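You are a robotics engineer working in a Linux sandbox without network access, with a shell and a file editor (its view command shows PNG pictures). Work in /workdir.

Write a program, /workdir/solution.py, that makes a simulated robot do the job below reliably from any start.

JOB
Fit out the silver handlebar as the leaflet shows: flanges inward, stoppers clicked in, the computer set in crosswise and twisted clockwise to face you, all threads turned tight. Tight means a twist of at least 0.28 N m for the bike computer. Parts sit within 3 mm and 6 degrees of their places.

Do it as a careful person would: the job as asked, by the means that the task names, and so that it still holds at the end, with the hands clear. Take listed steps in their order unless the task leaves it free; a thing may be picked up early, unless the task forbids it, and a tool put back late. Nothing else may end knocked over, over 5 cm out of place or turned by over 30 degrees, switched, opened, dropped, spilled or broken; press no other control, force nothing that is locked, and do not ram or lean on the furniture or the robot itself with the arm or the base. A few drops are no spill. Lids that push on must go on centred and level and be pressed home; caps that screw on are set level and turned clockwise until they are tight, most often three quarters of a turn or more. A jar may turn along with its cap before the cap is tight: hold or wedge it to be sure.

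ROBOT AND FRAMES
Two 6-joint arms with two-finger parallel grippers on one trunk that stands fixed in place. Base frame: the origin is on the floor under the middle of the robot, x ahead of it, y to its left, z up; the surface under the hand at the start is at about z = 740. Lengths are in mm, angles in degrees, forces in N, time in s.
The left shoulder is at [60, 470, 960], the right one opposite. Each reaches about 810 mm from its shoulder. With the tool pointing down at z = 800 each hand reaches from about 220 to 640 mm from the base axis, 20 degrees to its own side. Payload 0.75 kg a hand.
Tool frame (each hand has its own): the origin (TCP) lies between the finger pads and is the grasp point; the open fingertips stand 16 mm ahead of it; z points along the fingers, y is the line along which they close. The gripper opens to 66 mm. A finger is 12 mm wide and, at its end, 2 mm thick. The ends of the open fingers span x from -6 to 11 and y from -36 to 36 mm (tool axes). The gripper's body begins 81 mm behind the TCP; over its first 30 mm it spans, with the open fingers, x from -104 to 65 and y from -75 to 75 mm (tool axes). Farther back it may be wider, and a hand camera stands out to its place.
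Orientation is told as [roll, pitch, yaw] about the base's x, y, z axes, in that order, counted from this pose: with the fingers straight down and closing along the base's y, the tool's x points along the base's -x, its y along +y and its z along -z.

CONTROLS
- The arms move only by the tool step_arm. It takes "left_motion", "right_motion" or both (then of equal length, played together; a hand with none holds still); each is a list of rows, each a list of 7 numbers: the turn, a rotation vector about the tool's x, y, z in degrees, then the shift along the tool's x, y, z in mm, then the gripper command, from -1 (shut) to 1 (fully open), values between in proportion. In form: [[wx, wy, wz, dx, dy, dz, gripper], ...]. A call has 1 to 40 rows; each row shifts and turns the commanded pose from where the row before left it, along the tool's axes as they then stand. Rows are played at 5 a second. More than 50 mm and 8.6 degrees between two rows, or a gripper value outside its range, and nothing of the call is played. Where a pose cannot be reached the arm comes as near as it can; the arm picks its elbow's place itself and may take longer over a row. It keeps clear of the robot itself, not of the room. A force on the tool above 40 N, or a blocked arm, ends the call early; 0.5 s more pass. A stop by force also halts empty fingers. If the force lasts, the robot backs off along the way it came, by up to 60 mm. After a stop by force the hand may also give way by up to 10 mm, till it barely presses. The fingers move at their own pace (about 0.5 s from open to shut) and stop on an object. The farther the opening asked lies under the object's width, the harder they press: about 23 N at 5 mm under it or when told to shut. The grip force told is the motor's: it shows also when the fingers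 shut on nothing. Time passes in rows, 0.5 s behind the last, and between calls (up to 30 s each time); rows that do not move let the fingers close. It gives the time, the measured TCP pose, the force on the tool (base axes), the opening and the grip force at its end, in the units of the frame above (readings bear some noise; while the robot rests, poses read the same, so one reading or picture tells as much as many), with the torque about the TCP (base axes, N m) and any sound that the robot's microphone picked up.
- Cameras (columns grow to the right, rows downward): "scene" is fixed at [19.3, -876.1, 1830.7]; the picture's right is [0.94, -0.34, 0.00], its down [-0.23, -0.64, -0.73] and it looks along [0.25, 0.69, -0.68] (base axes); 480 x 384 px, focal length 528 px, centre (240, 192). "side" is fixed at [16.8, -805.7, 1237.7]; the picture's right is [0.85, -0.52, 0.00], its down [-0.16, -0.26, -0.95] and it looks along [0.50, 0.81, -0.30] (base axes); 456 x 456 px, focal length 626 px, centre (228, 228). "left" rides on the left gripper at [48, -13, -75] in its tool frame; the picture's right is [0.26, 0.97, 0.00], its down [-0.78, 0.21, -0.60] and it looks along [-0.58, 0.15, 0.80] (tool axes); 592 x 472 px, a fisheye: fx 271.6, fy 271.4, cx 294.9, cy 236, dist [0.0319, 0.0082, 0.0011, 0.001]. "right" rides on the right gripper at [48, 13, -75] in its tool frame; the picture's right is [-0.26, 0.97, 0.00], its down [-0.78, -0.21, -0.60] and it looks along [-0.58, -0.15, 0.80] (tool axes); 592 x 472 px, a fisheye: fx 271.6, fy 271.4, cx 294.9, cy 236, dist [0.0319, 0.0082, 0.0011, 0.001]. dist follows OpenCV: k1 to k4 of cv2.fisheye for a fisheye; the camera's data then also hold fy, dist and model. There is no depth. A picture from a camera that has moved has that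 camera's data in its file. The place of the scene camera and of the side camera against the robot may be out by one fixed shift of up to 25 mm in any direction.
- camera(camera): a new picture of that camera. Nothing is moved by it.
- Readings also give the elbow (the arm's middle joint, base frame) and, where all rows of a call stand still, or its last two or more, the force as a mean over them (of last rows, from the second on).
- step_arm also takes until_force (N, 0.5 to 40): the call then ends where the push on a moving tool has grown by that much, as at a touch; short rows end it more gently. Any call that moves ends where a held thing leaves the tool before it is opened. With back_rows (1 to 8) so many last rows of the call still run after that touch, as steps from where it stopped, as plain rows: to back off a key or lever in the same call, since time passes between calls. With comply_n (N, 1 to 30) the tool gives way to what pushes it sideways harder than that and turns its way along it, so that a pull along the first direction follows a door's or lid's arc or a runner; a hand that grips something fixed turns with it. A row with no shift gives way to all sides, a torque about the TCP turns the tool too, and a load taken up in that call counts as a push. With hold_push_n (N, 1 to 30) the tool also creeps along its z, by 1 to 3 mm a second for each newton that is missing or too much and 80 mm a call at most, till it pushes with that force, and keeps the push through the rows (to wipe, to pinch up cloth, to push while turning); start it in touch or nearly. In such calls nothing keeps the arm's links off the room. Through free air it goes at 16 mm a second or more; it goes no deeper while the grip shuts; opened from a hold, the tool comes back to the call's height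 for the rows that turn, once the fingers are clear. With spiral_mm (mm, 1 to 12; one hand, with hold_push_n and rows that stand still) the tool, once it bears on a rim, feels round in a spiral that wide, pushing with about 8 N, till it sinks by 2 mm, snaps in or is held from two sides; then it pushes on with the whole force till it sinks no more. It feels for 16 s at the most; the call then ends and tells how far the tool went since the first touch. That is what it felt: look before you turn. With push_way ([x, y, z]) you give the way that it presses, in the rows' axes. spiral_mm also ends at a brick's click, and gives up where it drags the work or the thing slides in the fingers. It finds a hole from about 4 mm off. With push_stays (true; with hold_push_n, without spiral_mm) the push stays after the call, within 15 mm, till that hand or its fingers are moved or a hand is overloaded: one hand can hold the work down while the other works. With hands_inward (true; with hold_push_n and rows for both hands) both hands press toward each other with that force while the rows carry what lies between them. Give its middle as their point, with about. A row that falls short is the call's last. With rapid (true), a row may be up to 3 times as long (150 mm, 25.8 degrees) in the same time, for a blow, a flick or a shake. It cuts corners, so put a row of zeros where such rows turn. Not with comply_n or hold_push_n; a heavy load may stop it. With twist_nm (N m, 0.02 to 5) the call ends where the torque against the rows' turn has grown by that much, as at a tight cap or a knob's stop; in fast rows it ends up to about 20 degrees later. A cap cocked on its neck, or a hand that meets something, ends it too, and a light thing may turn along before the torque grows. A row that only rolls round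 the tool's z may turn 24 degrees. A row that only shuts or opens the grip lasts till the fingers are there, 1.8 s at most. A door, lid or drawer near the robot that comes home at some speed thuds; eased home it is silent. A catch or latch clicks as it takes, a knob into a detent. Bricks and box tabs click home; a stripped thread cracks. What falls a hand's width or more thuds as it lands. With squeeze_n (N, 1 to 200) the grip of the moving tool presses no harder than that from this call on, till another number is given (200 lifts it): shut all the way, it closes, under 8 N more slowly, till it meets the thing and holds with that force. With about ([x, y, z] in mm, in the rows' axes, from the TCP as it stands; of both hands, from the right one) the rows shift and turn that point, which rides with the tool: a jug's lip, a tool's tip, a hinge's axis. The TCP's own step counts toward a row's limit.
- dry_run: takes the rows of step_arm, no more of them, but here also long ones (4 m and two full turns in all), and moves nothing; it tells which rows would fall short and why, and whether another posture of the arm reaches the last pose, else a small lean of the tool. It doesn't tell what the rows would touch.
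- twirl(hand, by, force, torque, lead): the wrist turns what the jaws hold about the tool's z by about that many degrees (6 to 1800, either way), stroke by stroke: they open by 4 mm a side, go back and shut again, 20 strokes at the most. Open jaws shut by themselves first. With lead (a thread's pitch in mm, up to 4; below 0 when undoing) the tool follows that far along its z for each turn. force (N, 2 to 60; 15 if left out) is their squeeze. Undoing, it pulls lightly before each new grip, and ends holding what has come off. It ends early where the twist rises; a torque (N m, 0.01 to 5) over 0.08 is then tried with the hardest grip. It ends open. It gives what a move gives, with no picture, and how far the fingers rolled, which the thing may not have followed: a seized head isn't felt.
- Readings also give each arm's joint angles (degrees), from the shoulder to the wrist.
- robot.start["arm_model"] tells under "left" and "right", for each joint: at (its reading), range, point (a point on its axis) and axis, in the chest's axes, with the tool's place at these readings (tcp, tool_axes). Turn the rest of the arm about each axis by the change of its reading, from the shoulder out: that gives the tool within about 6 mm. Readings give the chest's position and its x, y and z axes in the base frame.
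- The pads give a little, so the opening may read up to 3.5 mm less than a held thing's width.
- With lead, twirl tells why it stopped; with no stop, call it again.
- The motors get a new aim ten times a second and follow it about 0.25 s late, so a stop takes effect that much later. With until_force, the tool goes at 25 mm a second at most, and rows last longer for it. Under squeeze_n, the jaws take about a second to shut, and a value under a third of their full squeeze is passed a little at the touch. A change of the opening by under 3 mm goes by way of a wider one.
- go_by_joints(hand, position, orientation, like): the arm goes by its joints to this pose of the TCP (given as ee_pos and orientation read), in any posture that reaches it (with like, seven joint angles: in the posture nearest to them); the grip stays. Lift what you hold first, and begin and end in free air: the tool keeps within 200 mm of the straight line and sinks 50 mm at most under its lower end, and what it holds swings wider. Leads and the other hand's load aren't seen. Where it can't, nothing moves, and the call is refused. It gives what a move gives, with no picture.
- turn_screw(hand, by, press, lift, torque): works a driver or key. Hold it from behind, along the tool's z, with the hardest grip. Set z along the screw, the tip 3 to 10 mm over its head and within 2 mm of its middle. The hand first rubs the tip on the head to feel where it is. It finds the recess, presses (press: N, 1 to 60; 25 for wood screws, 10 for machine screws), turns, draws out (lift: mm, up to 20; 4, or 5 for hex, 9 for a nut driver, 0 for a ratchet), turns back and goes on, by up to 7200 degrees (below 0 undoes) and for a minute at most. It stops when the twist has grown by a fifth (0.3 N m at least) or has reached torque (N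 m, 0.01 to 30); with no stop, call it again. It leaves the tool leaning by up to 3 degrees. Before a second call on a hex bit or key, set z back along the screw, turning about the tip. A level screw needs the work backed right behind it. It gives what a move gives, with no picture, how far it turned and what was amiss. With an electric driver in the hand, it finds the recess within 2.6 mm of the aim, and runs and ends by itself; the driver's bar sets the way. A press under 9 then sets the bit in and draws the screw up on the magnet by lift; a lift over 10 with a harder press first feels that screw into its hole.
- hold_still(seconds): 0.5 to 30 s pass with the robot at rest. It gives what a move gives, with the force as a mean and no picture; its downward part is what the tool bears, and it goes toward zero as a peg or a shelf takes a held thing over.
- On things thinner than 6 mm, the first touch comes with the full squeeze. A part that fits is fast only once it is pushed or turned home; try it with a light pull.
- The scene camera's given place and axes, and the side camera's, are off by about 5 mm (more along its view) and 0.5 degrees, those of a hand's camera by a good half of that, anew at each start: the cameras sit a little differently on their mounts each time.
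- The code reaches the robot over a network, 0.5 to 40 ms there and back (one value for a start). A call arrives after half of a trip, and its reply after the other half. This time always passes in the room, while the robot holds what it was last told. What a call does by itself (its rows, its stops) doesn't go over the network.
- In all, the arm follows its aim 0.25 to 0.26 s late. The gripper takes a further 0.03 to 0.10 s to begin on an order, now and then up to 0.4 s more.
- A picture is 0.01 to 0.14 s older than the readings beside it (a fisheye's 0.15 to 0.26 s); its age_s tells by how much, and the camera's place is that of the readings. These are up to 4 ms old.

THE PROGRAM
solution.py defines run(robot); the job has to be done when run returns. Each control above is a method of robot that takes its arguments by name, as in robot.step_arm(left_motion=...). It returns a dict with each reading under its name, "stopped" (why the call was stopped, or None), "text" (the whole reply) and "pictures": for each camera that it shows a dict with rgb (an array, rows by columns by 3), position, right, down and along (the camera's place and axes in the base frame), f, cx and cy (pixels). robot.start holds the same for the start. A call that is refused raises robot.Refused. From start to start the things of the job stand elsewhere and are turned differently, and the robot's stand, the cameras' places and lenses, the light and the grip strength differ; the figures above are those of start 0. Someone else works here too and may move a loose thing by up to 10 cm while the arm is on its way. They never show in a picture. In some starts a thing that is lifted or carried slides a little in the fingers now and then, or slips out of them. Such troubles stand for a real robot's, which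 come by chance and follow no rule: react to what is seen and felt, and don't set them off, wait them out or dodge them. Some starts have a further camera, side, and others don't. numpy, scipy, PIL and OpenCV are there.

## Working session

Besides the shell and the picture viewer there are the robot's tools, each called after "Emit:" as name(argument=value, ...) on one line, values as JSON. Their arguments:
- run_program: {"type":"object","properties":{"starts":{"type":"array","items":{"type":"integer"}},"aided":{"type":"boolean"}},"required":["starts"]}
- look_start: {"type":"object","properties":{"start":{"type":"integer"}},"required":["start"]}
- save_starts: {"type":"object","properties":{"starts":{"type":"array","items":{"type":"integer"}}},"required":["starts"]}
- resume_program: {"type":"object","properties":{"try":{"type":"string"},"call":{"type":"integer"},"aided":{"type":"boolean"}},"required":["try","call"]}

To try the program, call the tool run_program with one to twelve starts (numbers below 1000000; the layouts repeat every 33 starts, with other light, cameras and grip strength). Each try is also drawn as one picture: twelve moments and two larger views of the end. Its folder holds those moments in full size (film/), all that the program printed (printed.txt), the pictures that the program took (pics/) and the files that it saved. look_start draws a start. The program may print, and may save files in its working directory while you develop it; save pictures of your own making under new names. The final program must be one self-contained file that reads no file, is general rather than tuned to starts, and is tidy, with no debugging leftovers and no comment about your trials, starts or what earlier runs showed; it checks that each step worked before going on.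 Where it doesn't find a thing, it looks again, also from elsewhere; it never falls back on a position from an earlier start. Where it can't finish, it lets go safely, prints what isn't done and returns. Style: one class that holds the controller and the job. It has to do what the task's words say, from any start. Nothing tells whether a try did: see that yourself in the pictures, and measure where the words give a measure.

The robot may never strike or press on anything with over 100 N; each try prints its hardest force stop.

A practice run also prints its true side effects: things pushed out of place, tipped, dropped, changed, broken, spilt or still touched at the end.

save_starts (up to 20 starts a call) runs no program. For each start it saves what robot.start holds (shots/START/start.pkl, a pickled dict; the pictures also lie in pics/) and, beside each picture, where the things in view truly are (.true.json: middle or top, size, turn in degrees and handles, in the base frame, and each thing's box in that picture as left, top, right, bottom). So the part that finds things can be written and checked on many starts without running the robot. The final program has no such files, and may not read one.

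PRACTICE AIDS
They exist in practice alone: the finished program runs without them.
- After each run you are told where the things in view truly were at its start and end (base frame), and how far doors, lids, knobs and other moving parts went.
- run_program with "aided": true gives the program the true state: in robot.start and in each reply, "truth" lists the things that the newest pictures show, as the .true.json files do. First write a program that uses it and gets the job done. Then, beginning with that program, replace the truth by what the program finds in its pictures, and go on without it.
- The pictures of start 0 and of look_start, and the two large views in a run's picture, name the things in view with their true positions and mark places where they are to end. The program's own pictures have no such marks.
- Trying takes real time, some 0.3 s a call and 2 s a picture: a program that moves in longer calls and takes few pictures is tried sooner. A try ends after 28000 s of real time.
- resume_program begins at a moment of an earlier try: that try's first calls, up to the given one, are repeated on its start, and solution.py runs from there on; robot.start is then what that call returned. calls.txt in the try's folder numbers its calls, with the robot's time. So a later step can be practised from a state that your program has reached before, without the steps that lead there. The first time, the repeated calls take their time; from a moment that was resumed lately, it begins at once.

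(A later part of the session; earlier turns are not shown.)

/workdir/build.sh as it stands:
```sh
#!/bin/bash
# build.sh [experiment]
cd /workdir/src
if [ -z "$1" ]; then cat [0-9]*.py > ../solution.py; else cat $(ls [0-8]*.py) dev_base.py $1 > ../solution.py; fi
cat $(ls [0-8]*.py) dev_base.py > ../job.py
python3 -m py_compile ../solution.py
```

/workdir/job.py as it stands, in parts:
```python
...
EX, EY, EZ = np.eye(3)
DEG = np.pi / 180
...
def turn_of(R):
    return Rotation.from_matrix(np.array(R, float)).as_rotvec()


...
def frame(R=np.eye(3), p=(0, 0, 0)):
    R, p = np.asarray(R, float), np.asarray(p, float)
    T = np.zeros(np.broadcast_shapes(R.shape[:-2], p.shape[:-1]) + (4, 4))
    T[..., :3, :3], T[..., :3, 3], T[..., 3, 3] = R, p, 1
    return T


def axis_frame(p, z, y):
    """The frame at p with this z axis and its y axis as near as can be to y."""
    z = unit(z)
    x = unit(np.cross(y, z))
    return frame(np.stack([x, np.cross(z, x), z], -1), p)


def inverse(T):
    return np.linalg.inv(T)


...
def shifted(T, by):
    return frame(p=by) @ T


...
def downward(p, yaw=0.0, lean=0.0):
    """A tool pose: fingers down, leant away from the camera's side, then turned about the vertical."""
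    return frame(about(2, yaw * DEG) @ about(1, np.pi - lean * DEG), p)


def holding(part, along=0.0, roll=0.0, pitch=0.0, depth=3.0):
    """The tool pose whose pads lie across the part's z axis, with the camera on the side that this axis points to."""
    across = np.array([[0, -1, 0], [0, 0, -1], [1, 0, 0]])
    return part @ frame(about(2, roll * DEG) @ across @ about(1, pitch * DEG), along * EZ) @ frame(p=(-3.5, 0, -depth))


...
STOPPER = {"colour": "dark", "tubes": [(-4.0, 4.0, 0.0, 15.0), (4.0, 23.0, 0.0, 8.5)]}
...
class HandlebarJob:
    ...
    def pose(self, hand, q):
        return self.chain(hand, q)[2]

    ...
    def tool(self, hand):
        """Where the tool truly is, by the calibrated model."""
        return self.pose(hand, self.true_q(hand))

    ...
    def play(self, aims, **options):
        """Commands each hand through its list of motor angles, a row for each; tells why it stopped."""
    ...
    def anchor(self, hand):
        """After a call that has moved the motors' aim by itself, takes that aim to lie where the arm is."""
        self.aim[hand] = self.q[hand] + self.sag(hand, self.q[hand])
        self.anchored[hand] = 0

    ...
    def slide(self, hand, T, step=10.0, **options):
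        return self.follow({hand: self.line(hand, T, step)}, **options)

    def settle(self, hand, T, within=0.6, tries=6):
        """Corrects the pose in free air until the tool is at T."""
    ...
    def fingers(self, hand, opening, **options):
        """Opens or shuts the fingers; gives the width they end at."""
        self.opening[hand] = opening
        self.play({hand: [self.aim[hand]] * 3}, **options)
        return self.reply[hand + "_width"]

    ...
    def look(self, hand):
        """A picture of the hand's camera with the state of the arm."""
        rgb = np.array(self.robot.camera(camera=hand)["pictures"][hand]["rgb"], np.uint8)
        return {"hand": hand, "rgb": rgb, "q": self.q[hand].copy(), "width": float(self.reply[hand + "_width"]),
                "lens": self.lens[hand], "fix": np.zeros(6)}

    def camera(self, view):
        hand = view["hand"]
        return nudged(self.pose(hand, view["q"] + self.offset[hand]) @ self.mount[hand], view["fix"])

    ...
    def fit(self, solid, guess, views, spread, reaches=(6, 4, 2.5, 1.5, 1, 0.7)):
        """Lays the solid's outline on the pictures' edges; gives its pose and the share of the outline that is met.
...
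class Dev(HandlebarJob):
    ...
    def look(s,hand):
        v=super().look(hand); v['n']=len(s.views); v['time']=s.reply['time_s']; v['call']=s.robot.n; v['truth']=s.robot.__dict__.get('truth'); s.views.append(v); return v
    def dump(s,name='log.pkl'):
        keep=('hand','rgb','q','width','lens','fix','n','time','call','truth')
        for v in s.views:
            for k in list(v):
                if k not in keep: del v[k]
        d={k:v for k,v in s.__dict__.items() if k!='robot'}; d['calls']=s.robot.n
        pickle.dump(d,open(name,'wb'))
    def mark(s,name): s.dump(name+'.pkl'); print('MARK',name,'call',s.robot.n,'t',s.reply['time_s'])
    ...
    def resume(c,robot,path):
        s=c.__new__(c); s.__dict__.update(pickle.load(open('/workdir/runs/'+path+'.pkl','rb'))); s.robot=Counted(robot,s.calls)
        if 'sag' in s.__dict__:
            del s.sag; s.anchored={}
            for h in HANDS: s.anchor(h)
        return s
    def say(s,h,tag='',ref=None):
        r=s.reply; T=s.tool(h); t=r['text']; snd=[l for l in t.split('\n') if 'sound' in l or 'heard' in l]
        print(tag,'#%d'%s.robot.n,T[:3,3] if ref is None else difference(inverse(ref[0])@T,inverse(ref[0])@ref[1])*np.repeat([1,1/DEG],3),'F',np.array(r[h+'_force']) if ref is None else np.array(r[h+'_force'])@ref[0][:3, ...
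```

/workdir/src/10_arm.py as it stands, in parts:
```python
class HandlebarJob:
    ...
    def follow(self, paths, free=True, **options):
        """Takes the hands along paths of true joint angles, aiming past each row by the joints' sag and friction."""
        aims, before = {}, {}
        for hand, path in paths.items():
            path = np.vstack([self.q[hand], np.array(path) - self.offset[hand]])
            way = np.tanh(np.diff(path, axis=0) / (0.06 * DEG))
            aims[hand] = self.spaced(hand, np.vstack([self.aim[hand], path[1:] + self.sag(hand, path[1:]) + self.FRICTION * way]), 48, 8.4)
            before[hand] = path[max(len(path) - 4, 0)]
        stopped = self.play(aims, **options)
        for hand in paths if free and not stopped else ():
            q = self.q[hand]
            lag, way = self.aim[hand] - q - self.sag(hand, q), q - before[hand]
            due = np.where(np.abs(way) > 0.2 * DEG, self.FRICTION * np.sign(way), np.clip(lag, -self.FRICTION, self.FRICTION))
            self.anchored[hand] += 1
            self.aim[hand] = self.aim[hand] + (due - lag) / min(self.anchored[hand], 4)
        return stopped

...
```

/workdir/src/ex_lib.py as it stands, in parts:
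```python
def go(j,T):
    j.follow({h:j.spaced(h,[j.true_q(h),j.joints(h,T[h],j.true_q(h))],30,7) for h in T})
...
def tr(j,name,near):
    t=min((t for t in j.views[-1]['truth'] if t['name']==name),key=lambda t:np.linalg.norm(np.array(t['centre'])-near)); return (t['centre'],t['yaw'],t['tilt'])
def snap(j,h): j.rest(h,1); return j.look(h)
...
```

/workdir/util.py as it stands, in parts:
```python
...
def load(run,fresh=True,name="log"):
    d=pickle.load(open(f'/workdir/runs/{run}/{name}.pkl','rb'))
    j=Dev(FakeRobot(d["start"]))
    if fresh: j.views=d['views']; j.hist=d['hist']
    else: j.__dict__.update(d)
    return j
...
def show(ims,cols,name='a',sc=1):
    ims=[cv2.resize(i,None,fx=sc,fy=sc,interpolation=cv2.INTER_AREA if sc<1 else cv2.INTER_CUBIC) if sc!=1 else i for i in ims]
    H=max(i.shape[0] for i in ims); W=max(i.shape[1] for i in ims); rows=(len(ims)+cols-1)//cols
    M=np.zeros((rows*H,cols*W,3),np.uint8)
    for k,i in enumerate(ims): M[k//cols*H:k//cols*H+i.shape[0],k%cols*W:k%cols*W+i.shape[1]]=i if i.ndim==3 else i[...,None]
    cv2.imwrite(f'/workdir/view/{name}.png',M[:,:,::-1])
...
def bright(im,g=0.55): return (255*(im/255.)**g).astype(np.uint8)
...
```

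Emit:
resume_program(try="009_start13", call=106, aided=true)

```text
start 13: the program ran to its end; ended at 229 s after 80 calls; force stops 0; side effects: none; picture: runs/010_start13/film.png
truly, at the start (base frame, mm): lock collar middle [271.0, 202.0, 772.0], turned -174.0 degrees; lock collar middle [295.0, 15.0, 772.0], turned 7.0 degrees; flanged grip middle [283.0, 108.0, 772.0], turned 3.0 degrees; lock collar middle [345.0, -232.0, 772.0], turned 175.0 degrees; lock collar middle [334.0, -419.0, 772.0], turned -4.0 degrees; flanged grip middle [340.0, -326.0, 772.0], turned -8.0 degrees; bar end stopper middle [428.0, 297.0, 753.0], turned 151.0 degrees; bar end stopper middle [275.0, -159.0, 753.0], turned -27.0 degrees; bike computer middle [446.0, -284.0, 750.0], turned 22.0 degrees; left grip rest middle [288.0, 71.0, 756.0], turned -83.0 degrees; right grip rest middle [337.0, -363.0, 756.0], turned -94.0 degrees
truly, at the end (base frame, mm): lock collar middle [271.0, 202.0, 772.0], turned -174.0 degrees; lock collar middle [295.0, 15.0, 772.0], turned 7.0 degrees; flanged grip middle [283.0, 108.0, 772.0], turned 3.0 degrees; lock collar middle [464.0, -470.0, 865.0], turned 172.0 degrees; lock collar middle [477.0, -346.0, 865.0], turned 174.0 degrees; flanged grip middle [471.0, -407.0, 865.0], turned 174.0 degrees; bar end stopper middle [275.0, -159.0, 753.0], turned -27.0 degrees; bike computer middle [446.0, -284.0, 750.0], turned 22.0 degrees; right grip rest middle [336.0, -363.0, 756.0], turned -93.0 degrees; finned pad middle [400.0, -661.0, 771.0], turned -90.0 degrees; cassette lockring middle [298.0, 572.0, 765.0], turned -90.0 degrees; sprocket spacer middle [380.0, 592.0, 767.0], turned -90.0 degrees; pad board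 middle [400.0, -685.0, 752.0], turned -90.0 degrees; sprocket spacer middle [450.0, 556.0, 767.0], turned -90.0 degrees; finned pad middle [400.0, -713.0, 771.0], turned -90.0 degrees; eleven tooth sprocket middle [298.0, 657.0, 766.0], turned -90.0 degrees
] F [ 2.79  0.3  -2.11] w 26.3
s=111 #109 [ -0.25   0.91 108.47   0.11  -0.09   0.12] F [ 3.47  0.1  -2.38] w 26.3
s=136 #110 [ -0.65   0.59 127.27   0.53  -0.61   0.26] F [ 6.48  5.   -5.31] w 26.3
s=148 #111 [ -0.63   0.8  128.55   1.05  -1.47   0.94] F [ 11.98   7.2  -11.32] w 26.3
([477.0, -347.0, 865.0], -100.0, 88)
open #114 [ -1.32   0.9  128.82   1.25  -1.65   0.63] F [-0.22 -0.7  -0.18] w 42.6
([477.0, -347.0, 865.0], -163.0, 90)
MARK c1 call 117 t 143.9
flanged grip [ 337.63 -327.24  771.58] [0.07 1.   0.01] 0.87030554 ([339.0, -326.0, 772.0], 177.0, 90)
at #129 [ 0.54  0.2  -0.13 -0.09 -0.07  0.28] F [ 1.18  1.8  -0.26] w 46.0
shut #130 [ 0.64 -0.2  -0.24 -0.09 -0.07  0.28] F [ 0.74  3.71 -0.91] w 28.9
inhand [-21.26   0.68   2.77] [ 1. -0.  0.] -> [-21.03   0.23   2.64] [ 1.   -0.    0.01] 0.9430894
MARK g call 134 t 161.2
pre #137 [ -2.58   0.61 -62.52   0.06   0.18  -0.36] F [-3.02 -0.3  -0.99] w 28.0
try #139 [ -2.23  -0.16 -57.05   0.58  -0.92  -0.37] F [-3.39  2.3  -5.47] w 28.0
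spiral #142 [-0.32 -1.19 -4.86 -0.19  0.68  0.45] F [ 3.82 -1.9  -5.73] w 27.5
s=0 #144 [-0.4  -1.59  3.15  0.02  0.58  0.73] F [ 7.33  1.1  -5.8 ] w 27.5
s=25 #145 [-0.45 -1.52 28.01 -0.16  0.58  1.09] F [ 9.84  3.7  -5.87] w 27.5
s=50 #146 [-0.18 -1.36 55.06 -0.23  0.57  0.84] F [ 6.09  0.3  -4.26] w 27.5
s=75 #147 [-0.56 -1.55 67.32  0.58  0.46  1.22] F [ 13.2    5.4  -11.15] w 27.5
s=87 #148 [-0.66 -1.62 67.69  1.47 -0.05  2.02] F [ 17.32   5.8  -18.83] w 27.4
([471.0, -407.0, 865.0], 175.0, 90)
open #151 [-1.36 -1.62 67.67  1.47 -0.05  1.92] F [-2.26  0.    1.45] w 42.5
([471.0, -407.0, 865.0], 174.0, 90)
MARK g1 call 154 t 195.5
lock collar [ 342.47 -233.27  770.33] [0.06 1.   0.02] 0.96049196 ([344.0, -232.0, 772.0], 177.0, 90)
at #167 [ 0.14  0.31  0.85 -0.2   0.19 -0.15] F [-1.35  1.59  0.91] w 45.5
shut #168 [ 1.05 -1.15 -0.83 -0.2   0.1  -0.15] F [-0.52  0.78  1.25] w 26.3
inhand [4.32 1.06 1.87] [1. 0. 0.] -> [ 3.03  0.3  -1.54] [ 1.    0.   -0.01] 1.0
MARK c call 172 t 213.3
pre #175 [ -1.16   1.02 -10.05  -0.23   0.08  -0.37] F [-1.52  1.6  -0.14] w 26.3
try #177 [ 0.14  0.54  2.63  0.19 -0.42 -0.2 ] F [ 2.46 -1.4  -1.47] w 26.3
s=13 #179 [ 0.14  0.67  2.91  0.69 -1.32  0.1 ] F [ 2.79 -1.6  -4.02] w 26.3
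s=25 #180 [-0.03  0.39  3.41  1.3  -2.43  0.31] F [ 5.43 -0.   -9.52] w 26.4
([464.0, -470.0, 865.0], 179.0, 88)
open #183 [-0.07  0.49  3.11  1.39 -2.33  0.41] F [-0.61 -0.4  -0.04] w 42.5
([464.0, -470.0, 865.0], 172.0, 90)
MARK c2 call 186 t 228.7
```

```bash
cd /workdir; cat > src/e3.py <<'E'
exec(open('/workdir/src/ex_lib.py').read())
def run(robot):
    j=Dev.resume(robot,'010_start13/c2')
    try: body(j)
    finally: j.dump()
def body(j):
    h='right'; B=j.B; az=20*DEG; y=-np.array([np.cos(az),np.sin(az),0])
    C=axis_frame([274,-160,762],-EZ,y); V=[]; j.opening[h]=60
    go(j,{h:shifted(j.tool(h),[0,0,50])}); go(j,{h:shifted(holding(C,0,0,90),[0,0,200])})
    for up,pi in ((70,90),(70,50),(30,45)):
        go(j,{h:shifted(holding(C,0,0,pi),[0,0,up])}); V.append(snap(j,h))
        C,sh=j.fit(STOPPER,C,V,[5,5,5,1,1,.1]); C=axis_frame(C[:3,3],-EZ,y); print(C[:3,3],sh)
    G=holding(C,0,0,45,6); j.opening[h]=46
    j.slide(h,shifted(G,[0,0,18])); j.slide(h,G,5); j.settle(h,G,1,3); j.say(h,'at',(C,G)); j.look(h)
    j.fingers(h,0); j.say(h,'shut',(C,G)); I=inverse(j.tool(h))@C
    j.slide(h,shifted(G,[0,0,40])); go(j,{h:shifted(G,[0,0,200])}); v=snap(j,h)
    F,sh=j.fit(STOPPER,j.tool(h)@I,[v],[2,2,2,5,5,.1]); F=inverse(j.tool(h))@F; print('inhand',I[:3,3],I[:3,2],'->',F[:3,3],F[:3,2],sh)
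    j.I=I=F; j.mark('s')
    at=lambda s: B@frame(p=[0,0,s])@inverse(I); ref=(B,at(0))
    go(j,{h:shifted(at(-45),[0,0,70])}); j.slide(h,at(-42)); j.slide(h,at(-29),3); j.say(h,'pre',ref); j.look(h)
    j.mark('spre')
    j.slide(h,at(-10),3,free=False); j.say(h,'try',ref); j.look(h)
    s=(inverse(B)@j.tool(h)@I)[2,3]
    if s<-19:
        j.slide(h,at(-27),3,free=False)
        j.play({h:[j.aim[h]]*3},hold_push_n=6,spiral_mm=4,push_way=list(I[:3,2])); j.say(h,'spiral',ref); j.look(h); j.anchor(h)
    T0=j.tool(h); s0=(inverse(B)@T0@I)[2,3]
    for s in (0,10,20):
        j.slide(h,shifted(T0,(s-s0)*B[:3,2]),5,free=False); j.say(h,'s=%d'%s,ref); j.look(h); print(tr(j,'bar end stopper',B[:3,3]))
    j.slide(h,shifted(j.tool(h),-.5*B[:3,2]),free=False); j.fingers(h,44); j.say(h,'open',ref)
    j.slide(h,shifted(j.tool(h),-30*B[:3,2]+[0,0,10])); j.fingers(h,0); j.look(h); print(tr(j,'bar end stopper',B[:3,3]))
    j.mark('sin')
    P=holding(B,-8,0,45,14.5); ref=(B,P)
    j.slide(h,shifted(P,-18*B[:3,2]))
    for s in (-5,5,15,25,35,45,55):
        j.slide(h,shifted(P,s*B[:3,2]),4,free=False); j.say(h,'push %d'%s,ref); j.look(h); print(tr(j,'bar end stopper',B[:3,3]),[k for k in j.reply if 'soun' in k or 'hear' in k])
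    j.slide(h,shifted(P,-30*B[:3,2]),free=False); snap(j,h); print(tr(j,'bar end stopper',B[:3,3]))
E
./build.sh e3.py
```

```text
(no output)
```

Emit:
resume_program(try="010_start13", call=186, aided=true)

```text
start 13: the program ran to its end; ended at 307 s after 60 calls; force stops 1, the hardest at 40 N; side effects: none; picture: runs/011_start13/film.png
truly, at the start (base frame, mm): lock collar middle [271.0, 202.0, 772.0], turned -174.0 degrees; lock collar middle [295.0, 15.0, 772.0], turned 7.0 degrees; flanged grip middle [283.0, 108.0, 772.0], turned 3.0 degrees; lock collar middle [345.0, -232.0, 772.0], turned 175.0 degrees; lock collar middle [334.0, -419.0, 772.0], turned -4.0 degrees; flanged grip middle [340.0, -326.0, 772.0], turned -8.0 degrees; bar end stopper middle [428.0, 297.0, 753.0], turned 151.0 degrees; bar end stopper middle [275.0, -159.0, 753.0], turned -27.0 degrees; bike computer middle [446.0, -284.0, 750.0], turned 22.0 degrees; left grip rest middle [288.0, 71.0, 756.0], turned -83.0 degrees; right grip rest middle [337.0, -363.0, 756.0], turned -94.0 degrees
truly, at the end (base frame, mm): lock collar middle [271.0, 202.0, 772.0], turned -174.0 degrees; lock collar middle [295.0, 15.0, 772.0], turned 7.0 degrees; flanged grip middle [283.0, 108.0, 772.0], turned 3.0 degrees; lock collar middle [764.0, -434.0, 755.0], turned -6.0 degrees; lock collar middle [477.0, -347.0, 865.0], turned 171.0 degrees; flanged grip middle [455.0, -474.0, 757.0], turned 117.0 degrees; bar end stopper middle [428.0, 297.0, 753.0], turned 151.0 degrees; bar end stopper middle [275.0, -159.0, 753.0], turned -27.0 degrees; bike computer middle [446.0, -284.0, 750.0], turned 22.0 degrees; right grip rest middle [476.0, -633.0, 764.0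], turned -103.0 degrees; finned pad middle [400.0, -661.0, 771.0], turned -90.0 degrees; pad board middle [399.0, -685.0, 752.0], turned -90.0 degrees; finned pad middle [399.0, -713.0, 771.0], turned -90.0 degrees; cassette lockring middle [298.0, 572.0, 765.0], turned -90.0 degrees; sprocket spacer middle [380.0, 592.0, 767.0], turned -90.0 degrees; sprocket spacer middle [450.0, 556.0, 767.0], turned -90.0 degrees
[ 274.32 -157.86  757.82] 0.9475393
[ 274.04 -158.46  760.53] 0.69858795
[ 273.91 -158.3   761.39] 0.63783634
at #202 [61.67 14.73 -7.78 -1.93  2.24  5.25] F [ 2.2   1.55 -1.1 ] w 46.5
shut #204 [61.47 14.98 -6.87 -1.93  2.17  5.28] F [ 2.37  1.08 -2.5 ] w 0.0
inhand [-0.46 63.23 15.67] [0.68 0.04 0.73] -> [ 0.74 62.17 16.85] [0.7  0.04 0.72] 0.15123387
MARK s call 208 t 252.0
pre #211 [  5.65  -7.37 -51.05   0.82  -1.85   0.38] F [-2.35 -1.4  -2.26] w 0.0
MARK spre call 212 t 263.8
try #213 [  2.38  -3.72 -27.97   0.57  -1.33   0.05] F [-3.13 -1.4  -1.98] w 0.0
spiral #216 [-2.02 -7.71 33.75  0.63 -0.57  0.13] F [-3.64 -1.3  -1.12] w 0.0
s=0 #218 [-1.88 -5.08  3.45  0.81 -0.92  0.03] F [3.   0.5  0.79] w 0.0
([275.0, -159.0, 753.0], -27.0, 0)
s=10 #220 [-1.81 -7.77 11.37  0.92 -0.71  0.03] F [-1.27  0.8  -0.57] w 0.0
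([275.0, -159.0, 753.0], -27.0, 0)
s=20 #222 [-1.39 -6.99 21.95  0.71 -0.6   0.22] F [-4.01 -2.   -1.79] w 0.0
([275.0, -159.0, 753.0], -27.0, 0)
open #225 [-1.38 -6.89 22.05  0.72 -0.6   0.22] F [-0.71 -1.5  -0.03] w 44.0
([275.0, -159.0, 753.0], -27.0, 0)
MARK sin call 228 t 289.8
push -5 #230 [-0.4   1.23 -7.18  0.16 -0.06  0.08] F [-2.85 -1.2  -1.31] w 0.1
([275.0, -159.0, 753.0], -27.0, 0) []
push 5 #232 [-1.03  2.02  3.91  0.07  0.14  0.07] F [-4.98 -1.5  -1.48] w 0.1
([275.0, -159.0, 753.0], -27.0, 0) []
push 15 #234 [-1.7   1.91  7.02  0.19 -0.76 -0.15] F [-2.71  0.3  -5.65] w 0.1
([275.0, -159.0, 753.0], -27.0, 0) []
push 25 #236 [-1.46  1.91  7.33  0.6  -1.94 -0.44] F [-1.56  0.7  -9.09] w 0.1
([275.0, -159.0, 753.0], -27.0, 0) []
push 35 #238 [-2.07  0.51  8.12  0.7  -2.88 -0.08] F [  1.57   3.2  -12.74] w 0.1
([275.0, -159.0, 753.0], -27.0, 0) []
push 45 #240 [-2.06  0.41  8.33  1.32 -3.91 -0.2 ] F [  3.01   4.4  -16.21] w 0.1
([275.0, -159.0, 753.0], -27.0, 0) []
push 55 #242 [-2.21 -0.09  8.77  1.43 -4.74 -0.12] F [  8.68   5.3  -20.63] w 0.1
([275.0, -159.0, 753.0], -27.0, 0) []
([275.0, -159.0, 753.0], -27.0, 0)
```

```bash
cd /workdir; head -12 runs/011_start13/printed.txt | cut -c1-300; python3 - <<'E'
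from util import *
j=load('011_start13',False); h='right'
print(j.limits[h]/DEG)
for k in j.hist:
    if 226<k[0]['time_s']<264: print(k[0]['time_s'],k[1][h]/DEG,k[2][h]/DEG,k[0]['right_ee_pos'],(k[0]['stopped'] or '')[:200], [l for l in k[0]['text'].split('\n') if not l.startswith(('left','right','chest','time'))])
E
```

```text
[ 274.32 -157.86  757.82] 0.9475393
[ 274.04 -158.46  760.53] 0.69858795
[ 273.91 -158.3   761.39] 0.63783634
at #202 [61.67 14.73 -7.78 -1.93  2.24  5.25] F [ 2.2   1.55 -1.1 ] w 46.5
shut #204 [61.47 14.98 -6.87 -1.93  2.17  5.28] F [ 2.37  1.08 -2.5 ] w 0.0
inhand [-0.46 63.23 15.67] [0.68 0.04 0.73] -> [ 0.74 62.17 16.85] [0.7  0.04 0.72] 0.15123387
MARK s call 208 t 252.0
pre #211 [  5.65  -7.37 -51.05   0.82  -1.85   0.38] F [-2.35 -1.4  -2.26] w 0.0
MARK spre call 212 t 263.8
try #213 [  2.38  -3.72 -27.97   0.57  -1.33   0.05] F [-3.13 -1.4  -1.98] w 0.0
spiral #216 [-2.02 -7.71 33.75  0.63 -0.57  0.13] F [-3.64 -1.3  -1.12] w 0.0
s=0 #218 [-1.88 -5.08  3.45  0.81 -0.92  0.03] F [3.   0.5  0.79] w 0.0
[[-175.    -92.7    -9.32 -175.   -105.   -175.  ]
 [ 175.     81.3   166.68  175.    126.    175.  ]]
227.9 [ 0.17 22.19 86.22 -1.61 69.26 99.86] [  0.17  23.96  86.89  -1.75  69.65 100.39] [462.9, -474.6, 933.1]  []
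228.7 [ 0.17 22.25 86.16 -1.65 69.38 99.93] [  0.13  23.94  86.82  -1.54  69.7  100.18] [463.1, -474.2, 933.6]  []
226.1 [ 0.13 19.71 79.72 -1.49 78.63 99.57] [-15.17  19.36  82.32  -5.78  79.02  94.58] [434.1, -592.0, 989.1]  ['stops so far: 2, the hardest at 40 N']
230.6 [55.12 15.84 88.93  0.8  72.97 35.52] [46.2  11.21 97.7  -0.1  73.09 34.12] [293.0, -227.6, 963.2]  ['stops so far: 2, the hardest at 40 N']
232.4 [ 55.12  28.44 100.45   0.81  49.95  36.02] [ 48.26  24.9  107.68  -0.03  49.14  34.86] [288.9, -213.7, 834.8]  ['stops so far: 2, the hardest at 40 N']
233.2 [ 53.35  27.47 102.24   0.57  49.72  35.79] [ 48.32  24.92 107.75   0.    48.91  34.81] [288.7, -213.2, 834.4]  ['stops so far: 2, the hardest at 40 N']
236.6 [ 70.67  22.43 123.68 -82.36  30.09 125.61] [ 66.54  20.88 128.73 -82.79  29.58 126.07] [284.3, -199.0, 830.9]  ['stops so far: 2, the hardest at 40 N']
237.4 [ 69.69  21.72 124.96 -82.55  29.99 125.79] [ 66.54  20.84 128.75 -82.85  29.53 126.03] [284.2, -198.9, 831.0]  ['stops so far: 2, the hardest at 40 N']
238.8 [  72.82   32.5   124.96 -103.79   35.81  151.21] [  70.08   31.39  129.53 -104.92   35.61  153.16] [281.1, -189.9, 793.9]  ['stops so far: 2, the hardest at 40 N']
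239.6 [  72.18   32.16  126.14 -104.14   35.86  151.76] [  70.12   31.51  129.46 -104.99   35.74  153.2 ] [281.3, -189.6, 793.7]  ['stops so far: 2, the hardest at 40 N']
240.8 [  73.2    34.35  125.03 -105.91   36.44  154.3 ] [  69.87   32.28  130.46 -106.97   36.43  155.98] [281.2, -196.4, 788.9]  ['stops so far: 2, the hardest at 40 N']
242.6 [  73.2    38.27  124.49 -110.17   37.53  159.65] [  69.72   34.37  130.96 -109.51   37.11  159.46] [280.2, -201.9, 778.3]  ['stops so far: 2, the hardest at 40 N']
243.9 [  73.2    38.27  124.49 -110.17   37.45  159.2 ] [  69.79   34.81  131.07 -110.27   37.38  160.36] [279.8, -202.3, 776.5]  ['stops so far: 2, the hardest at 40 N']
245.1 [  73.2    38.27  124.49 -110.03   37.41  159.15] [  68.77   34.56  132.64 -110.31   37.34  160.53] [280.4, -216.5, 773.8]  ['stops so far: 2, the hardest at 40 N']
246.6 [  73.2    38.27  124.49 -110.1    37.42  159.15] [  68.43   33.43  133.58 -109.71   37.36  159.99] [280.6, -222.4, 777.4]  ['stops so far: 2, the hardest at 40 N']
248.0 [  71.96   36.72  126.82 -110.01   37.47  159.3 ] [  68.49   33.65  133.57 -109.95   37.43  160.42] [280.3, -222.3, 776.5]  ['stops so far: 2, the hardest at 40 N']
248.7 [ 73.2   28.55 125.35 -99.84  35.28 146.51] [  68.5    33.58  133.79 -109.6    37.39  160.09] [279.6, -224.3, 776.1]  ['stops so far: 2, the hardest at 40 N']
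251.3 [ 73.2    1.93 116.91 -55.5   43.11  90.89] [ 68.92   1.6  125.   -57.98  41.33  94.95] [282.4, -204.2, 941.3]  ['stops so far: 2, the hardest at 40 N']
252.0 [ 72.08   1.57 118.9  -56.21  42.69  91.85] [ 68.94   1.55 124.95 -57.72  41.43  94.85] [282.1, -204.3, 941.5]  ['stops so far: 2, the hardest at 40 N']
257.9 [-31.19  25.5   92.27  38.81  90.    55.1 ] [-36.55  26.77  92.99  35.33  89.66  53.73] [384.5, -566.9, 942.1]  ['stops so far: 2, the hardest at 40 N']
260.0 [-30.39  32.88  97.42  39.59  80.39  48.09] [-35.14  34.37  96.45  36.39  80.54  47.82] [389.7, -559.2, 874.9]  ['stops so far: 2, the hardest at 40 N']
263.8 [-28.65  31.11  98.69  40.62  79.15  49.24] [-32.18  33.28  98.97  38.67  78.61  48.02] [392.9, -535.0, 874.3]  ['stops so far: 2, the hardest at 40 N']
```

View /workdir/runs/011_start13/film.png

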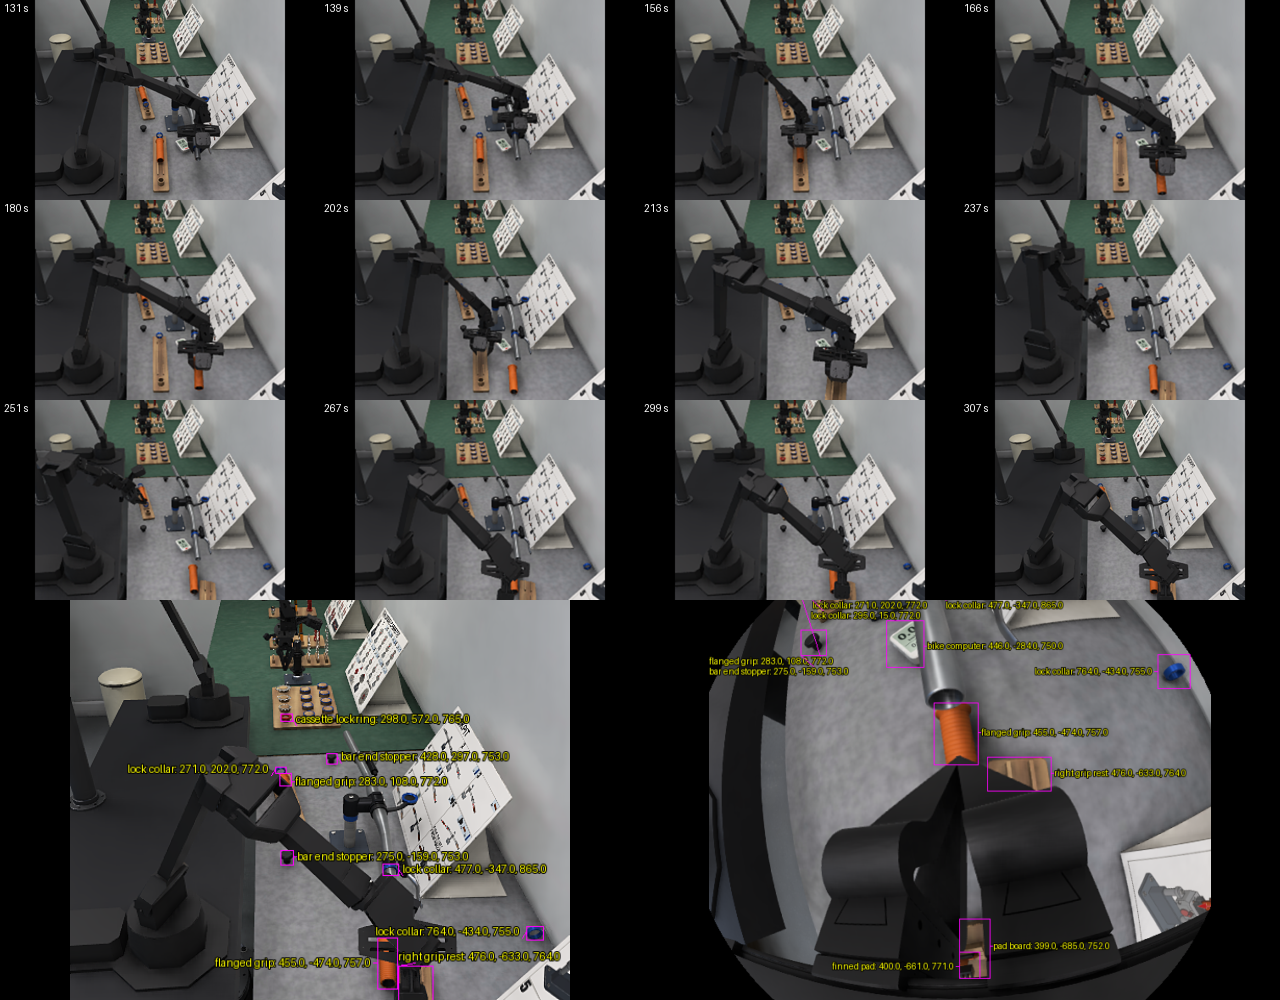

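```bash
cd /workdir; python3 - <<'E'
s=open('src/10_arm.py').read()
s=s.replace("            self.anchored[hand] += 1\n","            self.anchored[hand] = 1 if np.abs(due - lag).max() > 1.5 * DEG else self.anchored[hand] + 1\n")
open('src/10_arm.py','w').write(s)
s=open('src/e3.py').read()
s=s.replace("'010_start13/c2'","'007_start13/cal'").replace("B=j.B;","B=axis_frame([462.5,-475.3,862],[.106,1,0],EZ);")
s=s.replace("    j.fingers(h,0); j.say(h,'shut',(C,G)); I=","    assert j.fingers(h,0)>20; j.say(h,'shut',(C,G)); I=")
open('src/e3.py','w').write(s)
E
./build.sh e3.py
```

```text
(no output)
```

Emit:
resume_program(try="007_start13", call=41, aided=true)

```text
start 13: the program crashed; ended at 67 s after 18 calls; force stops 0; side effects: none; picture: runs/012_start13/film.png
truly, at the start (base frame, mm): lock collar middle [271.0, 202.0, 772.0], turned -174.0 degrees; lock collar middle [295.0, 15.0, 772.0], turned 7.0 degrees; flanged grip middle [283.0, 108.0, 772.0], turned 3.0 degrees; lock collar middle [345.0, -232.0, 772.0], turned 175.0 degrees; lock collar middle [334.0, -419.0, 772.0], turned -4.0 degrees; flanged grip middle [340.0, -326.0, 772.0], turned -8.0 degrees; bar end stopper middle [428.0, 297.0, 753.0], turned 151.0 degrees; bar end stopper middle [275.0, -159.0, 753.0], turned -27.0 degrees; bike computer middle [446.0, -284.0, 750.0], turned 22.0 degrees; left grip rest middle [288.0, 71.0, 756.0], turned -83.0 degrees; right grip rest middle [337.0, -363.0, 756.0], turned -94.0 degrees
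truly, at the end (base frame, mm): lock collar middle [271.0, 202.0, 772.0], turned -174.0 degrees; lock collar middle [295.0, 15.0, 772.0], turned 7.0 degrees; flanged grip middle [283.0, 108.0, 772.0], turned 3.0 degrees; lock collar middle [345.0, -232.0, 772.0], turned 175.0 degrees; lock collar middle [334.0, -419.0, 772.0], turned -4.0 degrees; flanged grip middle [340.0, -326.0, 772.0], turned -8.0 degrees; bar end stopper middle [428.0, 297.0, 753.0], turned 151.0 degrees; bar end stopper middle [275.0, -159.0, 753.0], turned -27.0 degrees; bike computer middle [446.0, -284.0, 750.0], turned 22.0 degrees; right grip rest middle [337.0, -363.0, 756.0], turned -94.0 degrees; left grip rest middle [288.0, 71.0, 756.0], turned -83.0 degrees; cassette lockring middle [298.0, 572.0, 765.0], turned -90.0 degrees; sprocket spacer middle [380.0, 592.0, 767.0], turned -90.0 degrees; sprocket spacer middle [450.0, 556.0, 767.0], turned -90.0 degrees; eleven tooth sprocket middle [298.0, 657.0, 766.0], turned -90.0 degrees; sprocket spacer middle [450.0, 628.0, 767.0], turned -90.0 degrees
[ 274.66 -159.14  757.91] 1.0
[ 274.32 -158.91  760.47] 0.7324094
[ 274.23 -158.69  760.78] 0.6876108
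at #57 [  2.16  -4.36 -48.53  -2.52   0.91   0.49] F [ 0.05 -0.73 -1.6 ] w 46.0
Traceback (most recent call last):
  File "solution.py", line 595, in run
    try: body(j)
         ~~~~^^^
  File "solution.py", line 606, in body
    assert j.fingers(h,0)>20; j.say(h,'shut',(C,G)); I=inverse(j.tool(h))@C
           ^^^^^^^^^^^^^^^^^
AssertionError
```

```bash
cd /workdir; python3 - <<'E'
from util import *
j=load('012_start13',False); h='right'
for k in j.hist:
    if 49<k[0]['time_s']<264: print(k[0]['time_s'],k[1][h]/DEG,k[2][h]/DEG,k[0]['right_ee_pos'],k[0]['right_elbow'],(k[0]['stopped'] or '')[:200], [l for l in k[0]['text'].split('\n') if not l.startswith(('left','right','chest','time'))])
print(j.start['arm_model']['right']['range'])
show([bright(v['rgb'],.7) for v in j.views[-4:]],4,'a',.7)
E
```

```text
49.4 [ -0.25 -11.14 111.88   0.51  78.09   0.59] [ -1.04 -10.65 111.7    1.84  78.07  -0.62] [301.1, -468.2, 1003.5] [1.5, -469.6, 1258.8]  []
50.1 [ -1.04 -12.7  102.01   1.83  87.92  -0.23] [ -1.16 -12.55 104.11   1.81  87.56  -0.54] [296.6, -468.6, 1050.8] [-6.6, -468.4, 1259.4]  []
53.4 [55.12 16.91 88.19  0.64 72.97 36.02] [54.79 16.96 89.67  0.68 72.9  35.69] [276.3, -159.7, 967.0] [114.5, -395.1, 1252.9]  []
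55.0 [ 55.    28.44 100.45   0.74  49.95  35.84] [ 54.77  29.19 100.16   0.77  50.1   35.48] [279.3, -156.0, 837.1] [144.8, -347.1, 1228.3]  []
55.7 [ 54.99  28.54 100.32   0.74  49.96  35.63] [ 54.78  29.2  100.31   0.69  49.86  35.54] [279.3, -156.2, 836.4] [144.8, -347.1, 1228.3]  []
59.0 [ 70.52  22.23 123.91 -82.61  30.   125.76] [ 69.91  23.45 123.25 -80.22  30.01 123.39] [278.6, -159.0, 836.0] [101.8, -358.5, 1240.8]  []
59.7 [ 70.11  22.09 123.29 -80.59  30.12 123.63] [ 70.    23.41 123.4  -80.87  30.01 123.99] [278.3, -158.8, 836.2] [101.8, -358.5, 1240.8]  []
61.0 [  72.73   32.49  125.77 -103.96   35.8   151.32] [ 71.24  27.53 124.33 -91.29  32.45 136.4 ] [278.7, -159.4, 819.2] [107.0, -335.5, 1229.6]  []
61.7 [ 71.44  27.24 124.41 -91.63  32.77 136.65] [ 71.21  27.55 124.34 -91.36  32.44 136.45] [278.8, -159.5, 819.1] [107.0, -335.5, 1229.6]  []
63.1 [  73.12   34.46  125.81 -106.21   36.47  154.56] [ 71.3   27.56 124.36 -91.38  32.6  136.4 ] [278.7, -159.6, 819.2] [107.0, -335.5, 1229.6]  []
63.8 [  73.11   38.38  124.68 -110.45   37.57  159.89] [ 71.34  27.77 124.43 -91.77  32.62 136.7 ] [278.4, -159.8, 818.0] [105.2, -333.4, 1229.5]  []
64.6 [  73.12   38.38  124.6  -110.45   37.57  159.89] [ 71.3   27.76 124.49 -91.98  32.56 136.8 ] [278.4, -159.9, 817.9] [105.2, -333.4, 1229.5]  []
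65.3 [  73.12   38.38  124.57 -110.45   37.57  159.89] [ 71.36  27.8  124.46 -91.8   32.65 136.69] [278.3, -160.0, 817.8] [105.2, -333.4, 1229.5]  []
66.0 [  73.12   38.38  124.59 -110.45   37.57  159.89] [ 71.33  27.77 124.45 -91.65  32.57 136.52] [278.2, -160.1, 817.7] [105.2, -333.4, 1229.5]  []
67.4 [ 71.13  26.38 123.8  -91.81  32.75 136.27] [ 71.3   27.78 124.56 -91.94  32.51 136.96] [278.1, -160.4, 817.4] [105.2, -333.4, 1229.5]  []
[[-175.0, 175.0], [-104.0, 70.0], [0.0, 0.0], [2.0, 178.0], [-175.0, 175.0], [-105.0, 126.0], [-175.0, 175.0]]
```

View /workdir/view/a.png

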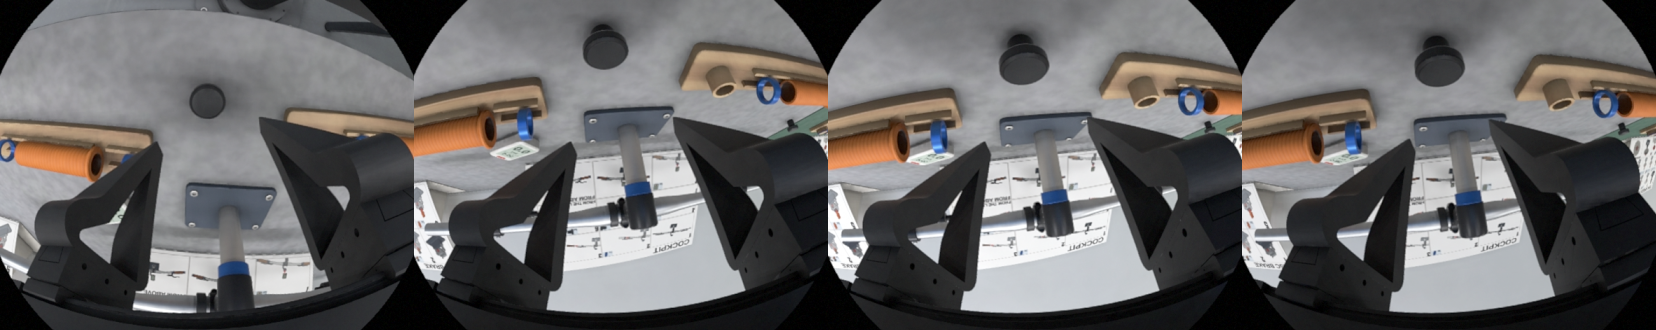

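```bash
cd /workdir; cat > src/e4.py <<'E'
def run(robot):
    j=Dev.resume(robot,'007_start13/cal'); h='right'
    def dry(Ts):
        rows=[]; b=j.pose(h,j.aim[h])
        for T in Ts:
            s=inverse(b)@T; rows.append([float(v) for v in np.r_[turn_of(s[:3,:3])/DEG,s[:3,3],1]]); b=T
        return robot.dry_run(right_motion=rows)
    r=dry([downward([278,-160,900],20,45),downward([278,-160,770],20,45)]); print(r.keys()); print(r['text'])
    for name,Ts in (('x at z760',[downward([x,-160,760],0,0) for x in range(300,180,-5)]),('x at z760 y-400',[downward([x,-400,760],0,0) for x in range(300,180,-5)]),('z',[downward([150,-100,z],0,0) for z in range(920,740,-5)]),('ok',[downward([350,-160,760],0,0)]),('deep',[downward([350,-160,700],0,0)])):
        print(name,dry([shifted(Ts[0],[0,0,100])]+Ts)['text'][:420])
    for c in ('scene','side'): robot.camera(camera=c)
E
./build.sh e4.py
```

```text
(no output)
```

Emit:
resume_program(try="007_start13", call=41)

```text
start 13: the program ran to its end; ended at 49 s after 8 calls; force stops 0; side effects: none; picture: runs/013_start13/film.png
truly, at the start (base frame, mm): lock collar middle [271.0, 202.0, 772.0], turned -174.0 degrees; lock collar middle [295.0, 15.0, 772.0], turned 7.0 degrees; flanged grip middle [283.0, 108.0, 772.0], turned 3.0 degrees; lock collar middle [345.0, -232.0, 772.0], turned 175.0 degrees; lock collar middle [334.0, -419.0, 772.0], turned -4.0 degrees; flanged grip middle [340.0, -326.0, 772.0], turned -8.0 degrees; bar end stopper middle [428.0, 297.0, 753.0], turned 151.0 degrees; bar end stopper middle [275.0, -159.0, 753.0], turned -27.0 degrees; bike computer middle [446.0, -284.0, 750.0], turned 22.0 degrees; left grip rest middle [288.0, 71.0, 756.0], turned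 -83.0 degrees; right grip rest middle [337.0, -363.0, 756.0], turned -94.0 degrees
truly, at the end (base frame, mm): lock collar middle [271.0, 202.0, 772.0], turned -174.0 degrees; lock collar middle [295.0, 15.0, 772.0], turned 7.0 degrees; flanged grip middle [283.0, 108.0, 772.0], turned 3.0 degrees; lock collar middle [345.0, -232.0, 772.0], turned 175.0 degrees; lock collar middle [334.0, -419.0, 772.0], turned -4.0 degrees; flanged grip middle [340.0, -326.0, 772.0], turned -8.0 degrees; bar end stopper middle [428.0, 297.0, 753.0], turned 151.0 degrees; bar end stopper middle [275.0, -159.0, 753.0], turned -27.0 degrees; bike computer middle [446.0, -284.0, 750.0], turned 22.0 degrees; cassette lockring middle [298.0, 572.0, 765.0], turned -90.0 degrees; right grip rest middle [337.0, -363.0, 756.0], turned -94.0 degrees; sprocket spacer middle [450.0, 556.0, 767.0], turned -90.0 degrees; eleven tooth sprocket middle [298.0, 657.0, 766.0], turned -90.0 degrees; finned pad middle [400.0, -661.0, 771.0], turned -90.0 degrees; sprocket spacer middle [450.0, 628.0, 767.0], turned -90.0 degrees; finned pad middle [400.0, -713.0, 771.0], turned -90.0 degrees
dict_keys(['stopped', 'text', 'right hand would fall short', 'pictures'])
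right hand would fall short: row 2 (row 2: the arm would meet the robot's body; short by 60.0 mm and 0.0 degrees; no clear posture reaches the last pose from here; it does with the tool turned by [-5.0, 14.0, 0.0] degrees about the base axes)
x at z760 right hand would fall short: row 15, 16, 17, 18, 19, 20, 21, 22, 23, 24, 25 (row 15: the arm would meet the robot's body; short by 6.0 mm and 0.0 degrees; no clear posture reaches the last pose from here)
x at z760 y-400 right hand would fall short: row 15, 16, 17, 18, 19, 20, 21, 22, 23, 24, 25 (row 15: the arm would meet the robot's body; short by 7.0 mm and 0.0 degrees; no clear posture reaches the last pose from here)
z right hand would fall short: row 16, 17, 18, 19, 20, 21, 22, 23, 24, 25, 26, 27, 28, 29, 30, 31, 32, 33, 34, 35, 36, 37 (row 16: the arm would meet the robot's body; short by 6.0 mm and 0.0 degrees; no clear posture reaches the last pose from here)
ok every row is in reach
deep every row is in reach
```

```bash
cd /workdir; sed -i 's/az=20\*DEG/az=85*DEG/' src/e3.py; ./build.sh e3.py
```

```text
(no output)
```

Emit:
resume_program(try="007_start13", call=41, aided=true)

```text
start 13: the program ran to its end; ended at 121 s after 57 calls; force stops 0; side effects: none; picture: runs/014_start13/film.png
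truly, at the start (base frame, mm): lock collar middle [271.0, 202.0, 772.0], turned -174.0 degrees; lock collar middle [295.0, 15.0, 772.0], turned 7.0 degrees; flanged grip middle [283.0, 108.0, 772.0], turned 3.0 degrees; lock collar middle [345.0, -232.0, 772.0], turned 175.0 degrees; lock collar middle [334.0, -419.0, 772.0], turned -4.0 degrees; flanged grip middle [340.0, -326.0, 772.0], turned -8.0 degrees; bar end stopper middle [428.0, 297.0, 753.0], turned 151.0 degrees; bar end stopper middle [275.0, -159.0, 753.0], turned -27.0 degrees; bike computer middle [446.0, -284.0, 750.0], turned 22.0 degrees; left grip rest middle [288.0, 71.0, 756.0], turned -83.0 degrees; right grip rest middle [337.0, -363.0, 756.0], turned -94.0 degrees
truly, at the end (base frame, mm): lock collar middle [271.0, 202.0, 772.0], turned -174.0 degrees; lock collar middle [295.0, 15.0, 772.0], turned 7.0 degrees; flanged grip middle [283.0, 108.0, 772.0], turned 3.0 degrees; lock collar middle [345.0, -232.0, 772.0], turned 175.0 degrees; lock collar middle [334.0, -419.0, 772.0], turned -4.0 degrees; flanged grip middle [340.0, -326.0, 772.0], turned -8.0 degrees; bar end stopper middle [428.0, 297.0, 753.0], turned 151.0 degrees; bar end stopper middle [464.0, -469.0, 865.0], turned 174.0 degrees; bike computer middle [446.0, -284.0, 750.0], turned 22.0 degrees; finned pad middle [400.0, -661.0, 771.0], turned -90.0 degrees; pad board middle [400.0, -685.0, 752.0], turned -90.0 degrees; finned pad middle [400.0, -713.0, 771.0], turned -90.0 degrees; right grip rest middle [337.0, -363.0, 756.0], turned -94.0 degrees; cassette lockring middle [298.0, 572.0, 765.0], turned -90.0 degrees; sprocket spacer middle [450.0, 556.0, 767.0], turned -90.0 degrees; eleven tooth sprocket middle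 [298.0, 657.0, 766.0], turned -90.0 degrees
[ 273.21 -157.92  758.56] 1.0
[ 272.89 -158.11  760.49] 0.81100804
[ 272.95 -158.25  761.22] 0.68522847
at #54 [-0.65  0.14  0.35 -0.04 -0.12 -0.23] F [-0.89  1.28 -2.5 ] w 46.2
shut #56 [-0.02 -0.53  0.75  0.16  0.02 -0.09] F [-1.42  1.03 -2.3 ] w 28.3
inhand [ 3.35 -0.01  5.08] [0.71 0.   0.71] -> [ 0.49 -0.02  6.17] [0.66 0.01 0.75] 0.86581606
MARK s call 60 t 71.3
pre #63 [ -0.62  -1.47 -30.11  -0.02  -0.17  -0.09] F [-3.58 -1.9  -1.53] w 28.2
MARK spre call 64 t 80.9
try #65 [ -1.32  -1.29 -21.68   0.2   -1.34   0.09] F [-1.48 -0.8  -6.38] w 28.2
  STOPPED 68 stopped in row 3 (right hand): it sank and bears again, or is held from two sides; the commanded pose is now the measured one
spiral #68 [ 0.28 -3.57 -4.29  0.41 -0.9  -0.26] F [-0.32 -1.4   0.74] w 28.0 heard: snap
s=0 #70 [ 0.18 -3.57 -4.27  0.41 -1.07 -0.32] F [-5.14 -1.1  -3.88] w 28.0
([464.0, -469.0, 865.0], 174.0, 90)
s=10 #72 [ 0.2  -3.57 -4.06  0.92 -1.74 -0.39] F [-1.23  0.8  -7.81] w 28.0
([464.0, -469.0, 865.0], 174.0, 90)
s=20 #74 [ 0.38 -3.47 -3.34  1.24 -2.93 -0.66] F [  2.02   2.8  -12.28] w 28.0
([464.0, -469.0, 865.0], 174.0, 90)
open #77 [ 0.54 -3.47 -3.66  1.24 -2.83 -0.66] F [ 0.6   0.   -0.06] w 44.1
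([464.0, -469.0, 865.0], 174.0, 90)
MARK sin call 80 t 102.2
push -5 #82 [-1.88 -1.36 -5.94 -0.03 -0.06  0.36] F [-4.56 -1.4  -2.23] w 0.2
([464.0, -469.0, 865.0], 174.0, 90) []
push 5 #84 [-2.02 -1.86 -5.4   0.48 -0.93  0.29] F [-4.16 -2.1  -5.09] w 0.2
([464.0, -469.0, 865.0], 174.0, 90) []
push 15 #86 [-2.   -1.76 -5.08  1.2  -2.04 -0.13] F [-3.71 -1.1  -9.36] w 0.2
([464.0, -469.0, 865.0], 174.0, 90) []
push 25 #88 [-3.05 -2.97 -4.64  1.4  -3.35  0.17] F [ -1.65  -1.5  -12.7 ] w 0.2
([464.0, -469.0, 865.0], 174.0, 90) []
push 35 #90 [-4.55 -3.48 -4.55  1.82 -4.29 -0.17] F [ -2.7   -1.8  -16.91] w 0.2
([464.0, -469.0, 865.0], 174.0, 90) []
push 45 #92 [-5.83 -4.39 -4.29  2.13 -5.55  0.  ] F [ -2.35  -1.8  -20.27] w 0.2
([464.0, -469.0, 865.0], 174.0, 90) []
  STOPPED 94 stopped in row 15 (right hand): the arm was blocked (hand on something outside); the commanded pose is now the measured one
push 55 #94 [-7.05 -4.4  -5.24  2.45 -6.65 -0.19] F [1.5  0.   0.85] w 0.2
([464.0, -469.0, 865.0], 174.0, 90) []
([464.0, -469.0, 865.0], 174.0, 90)
```

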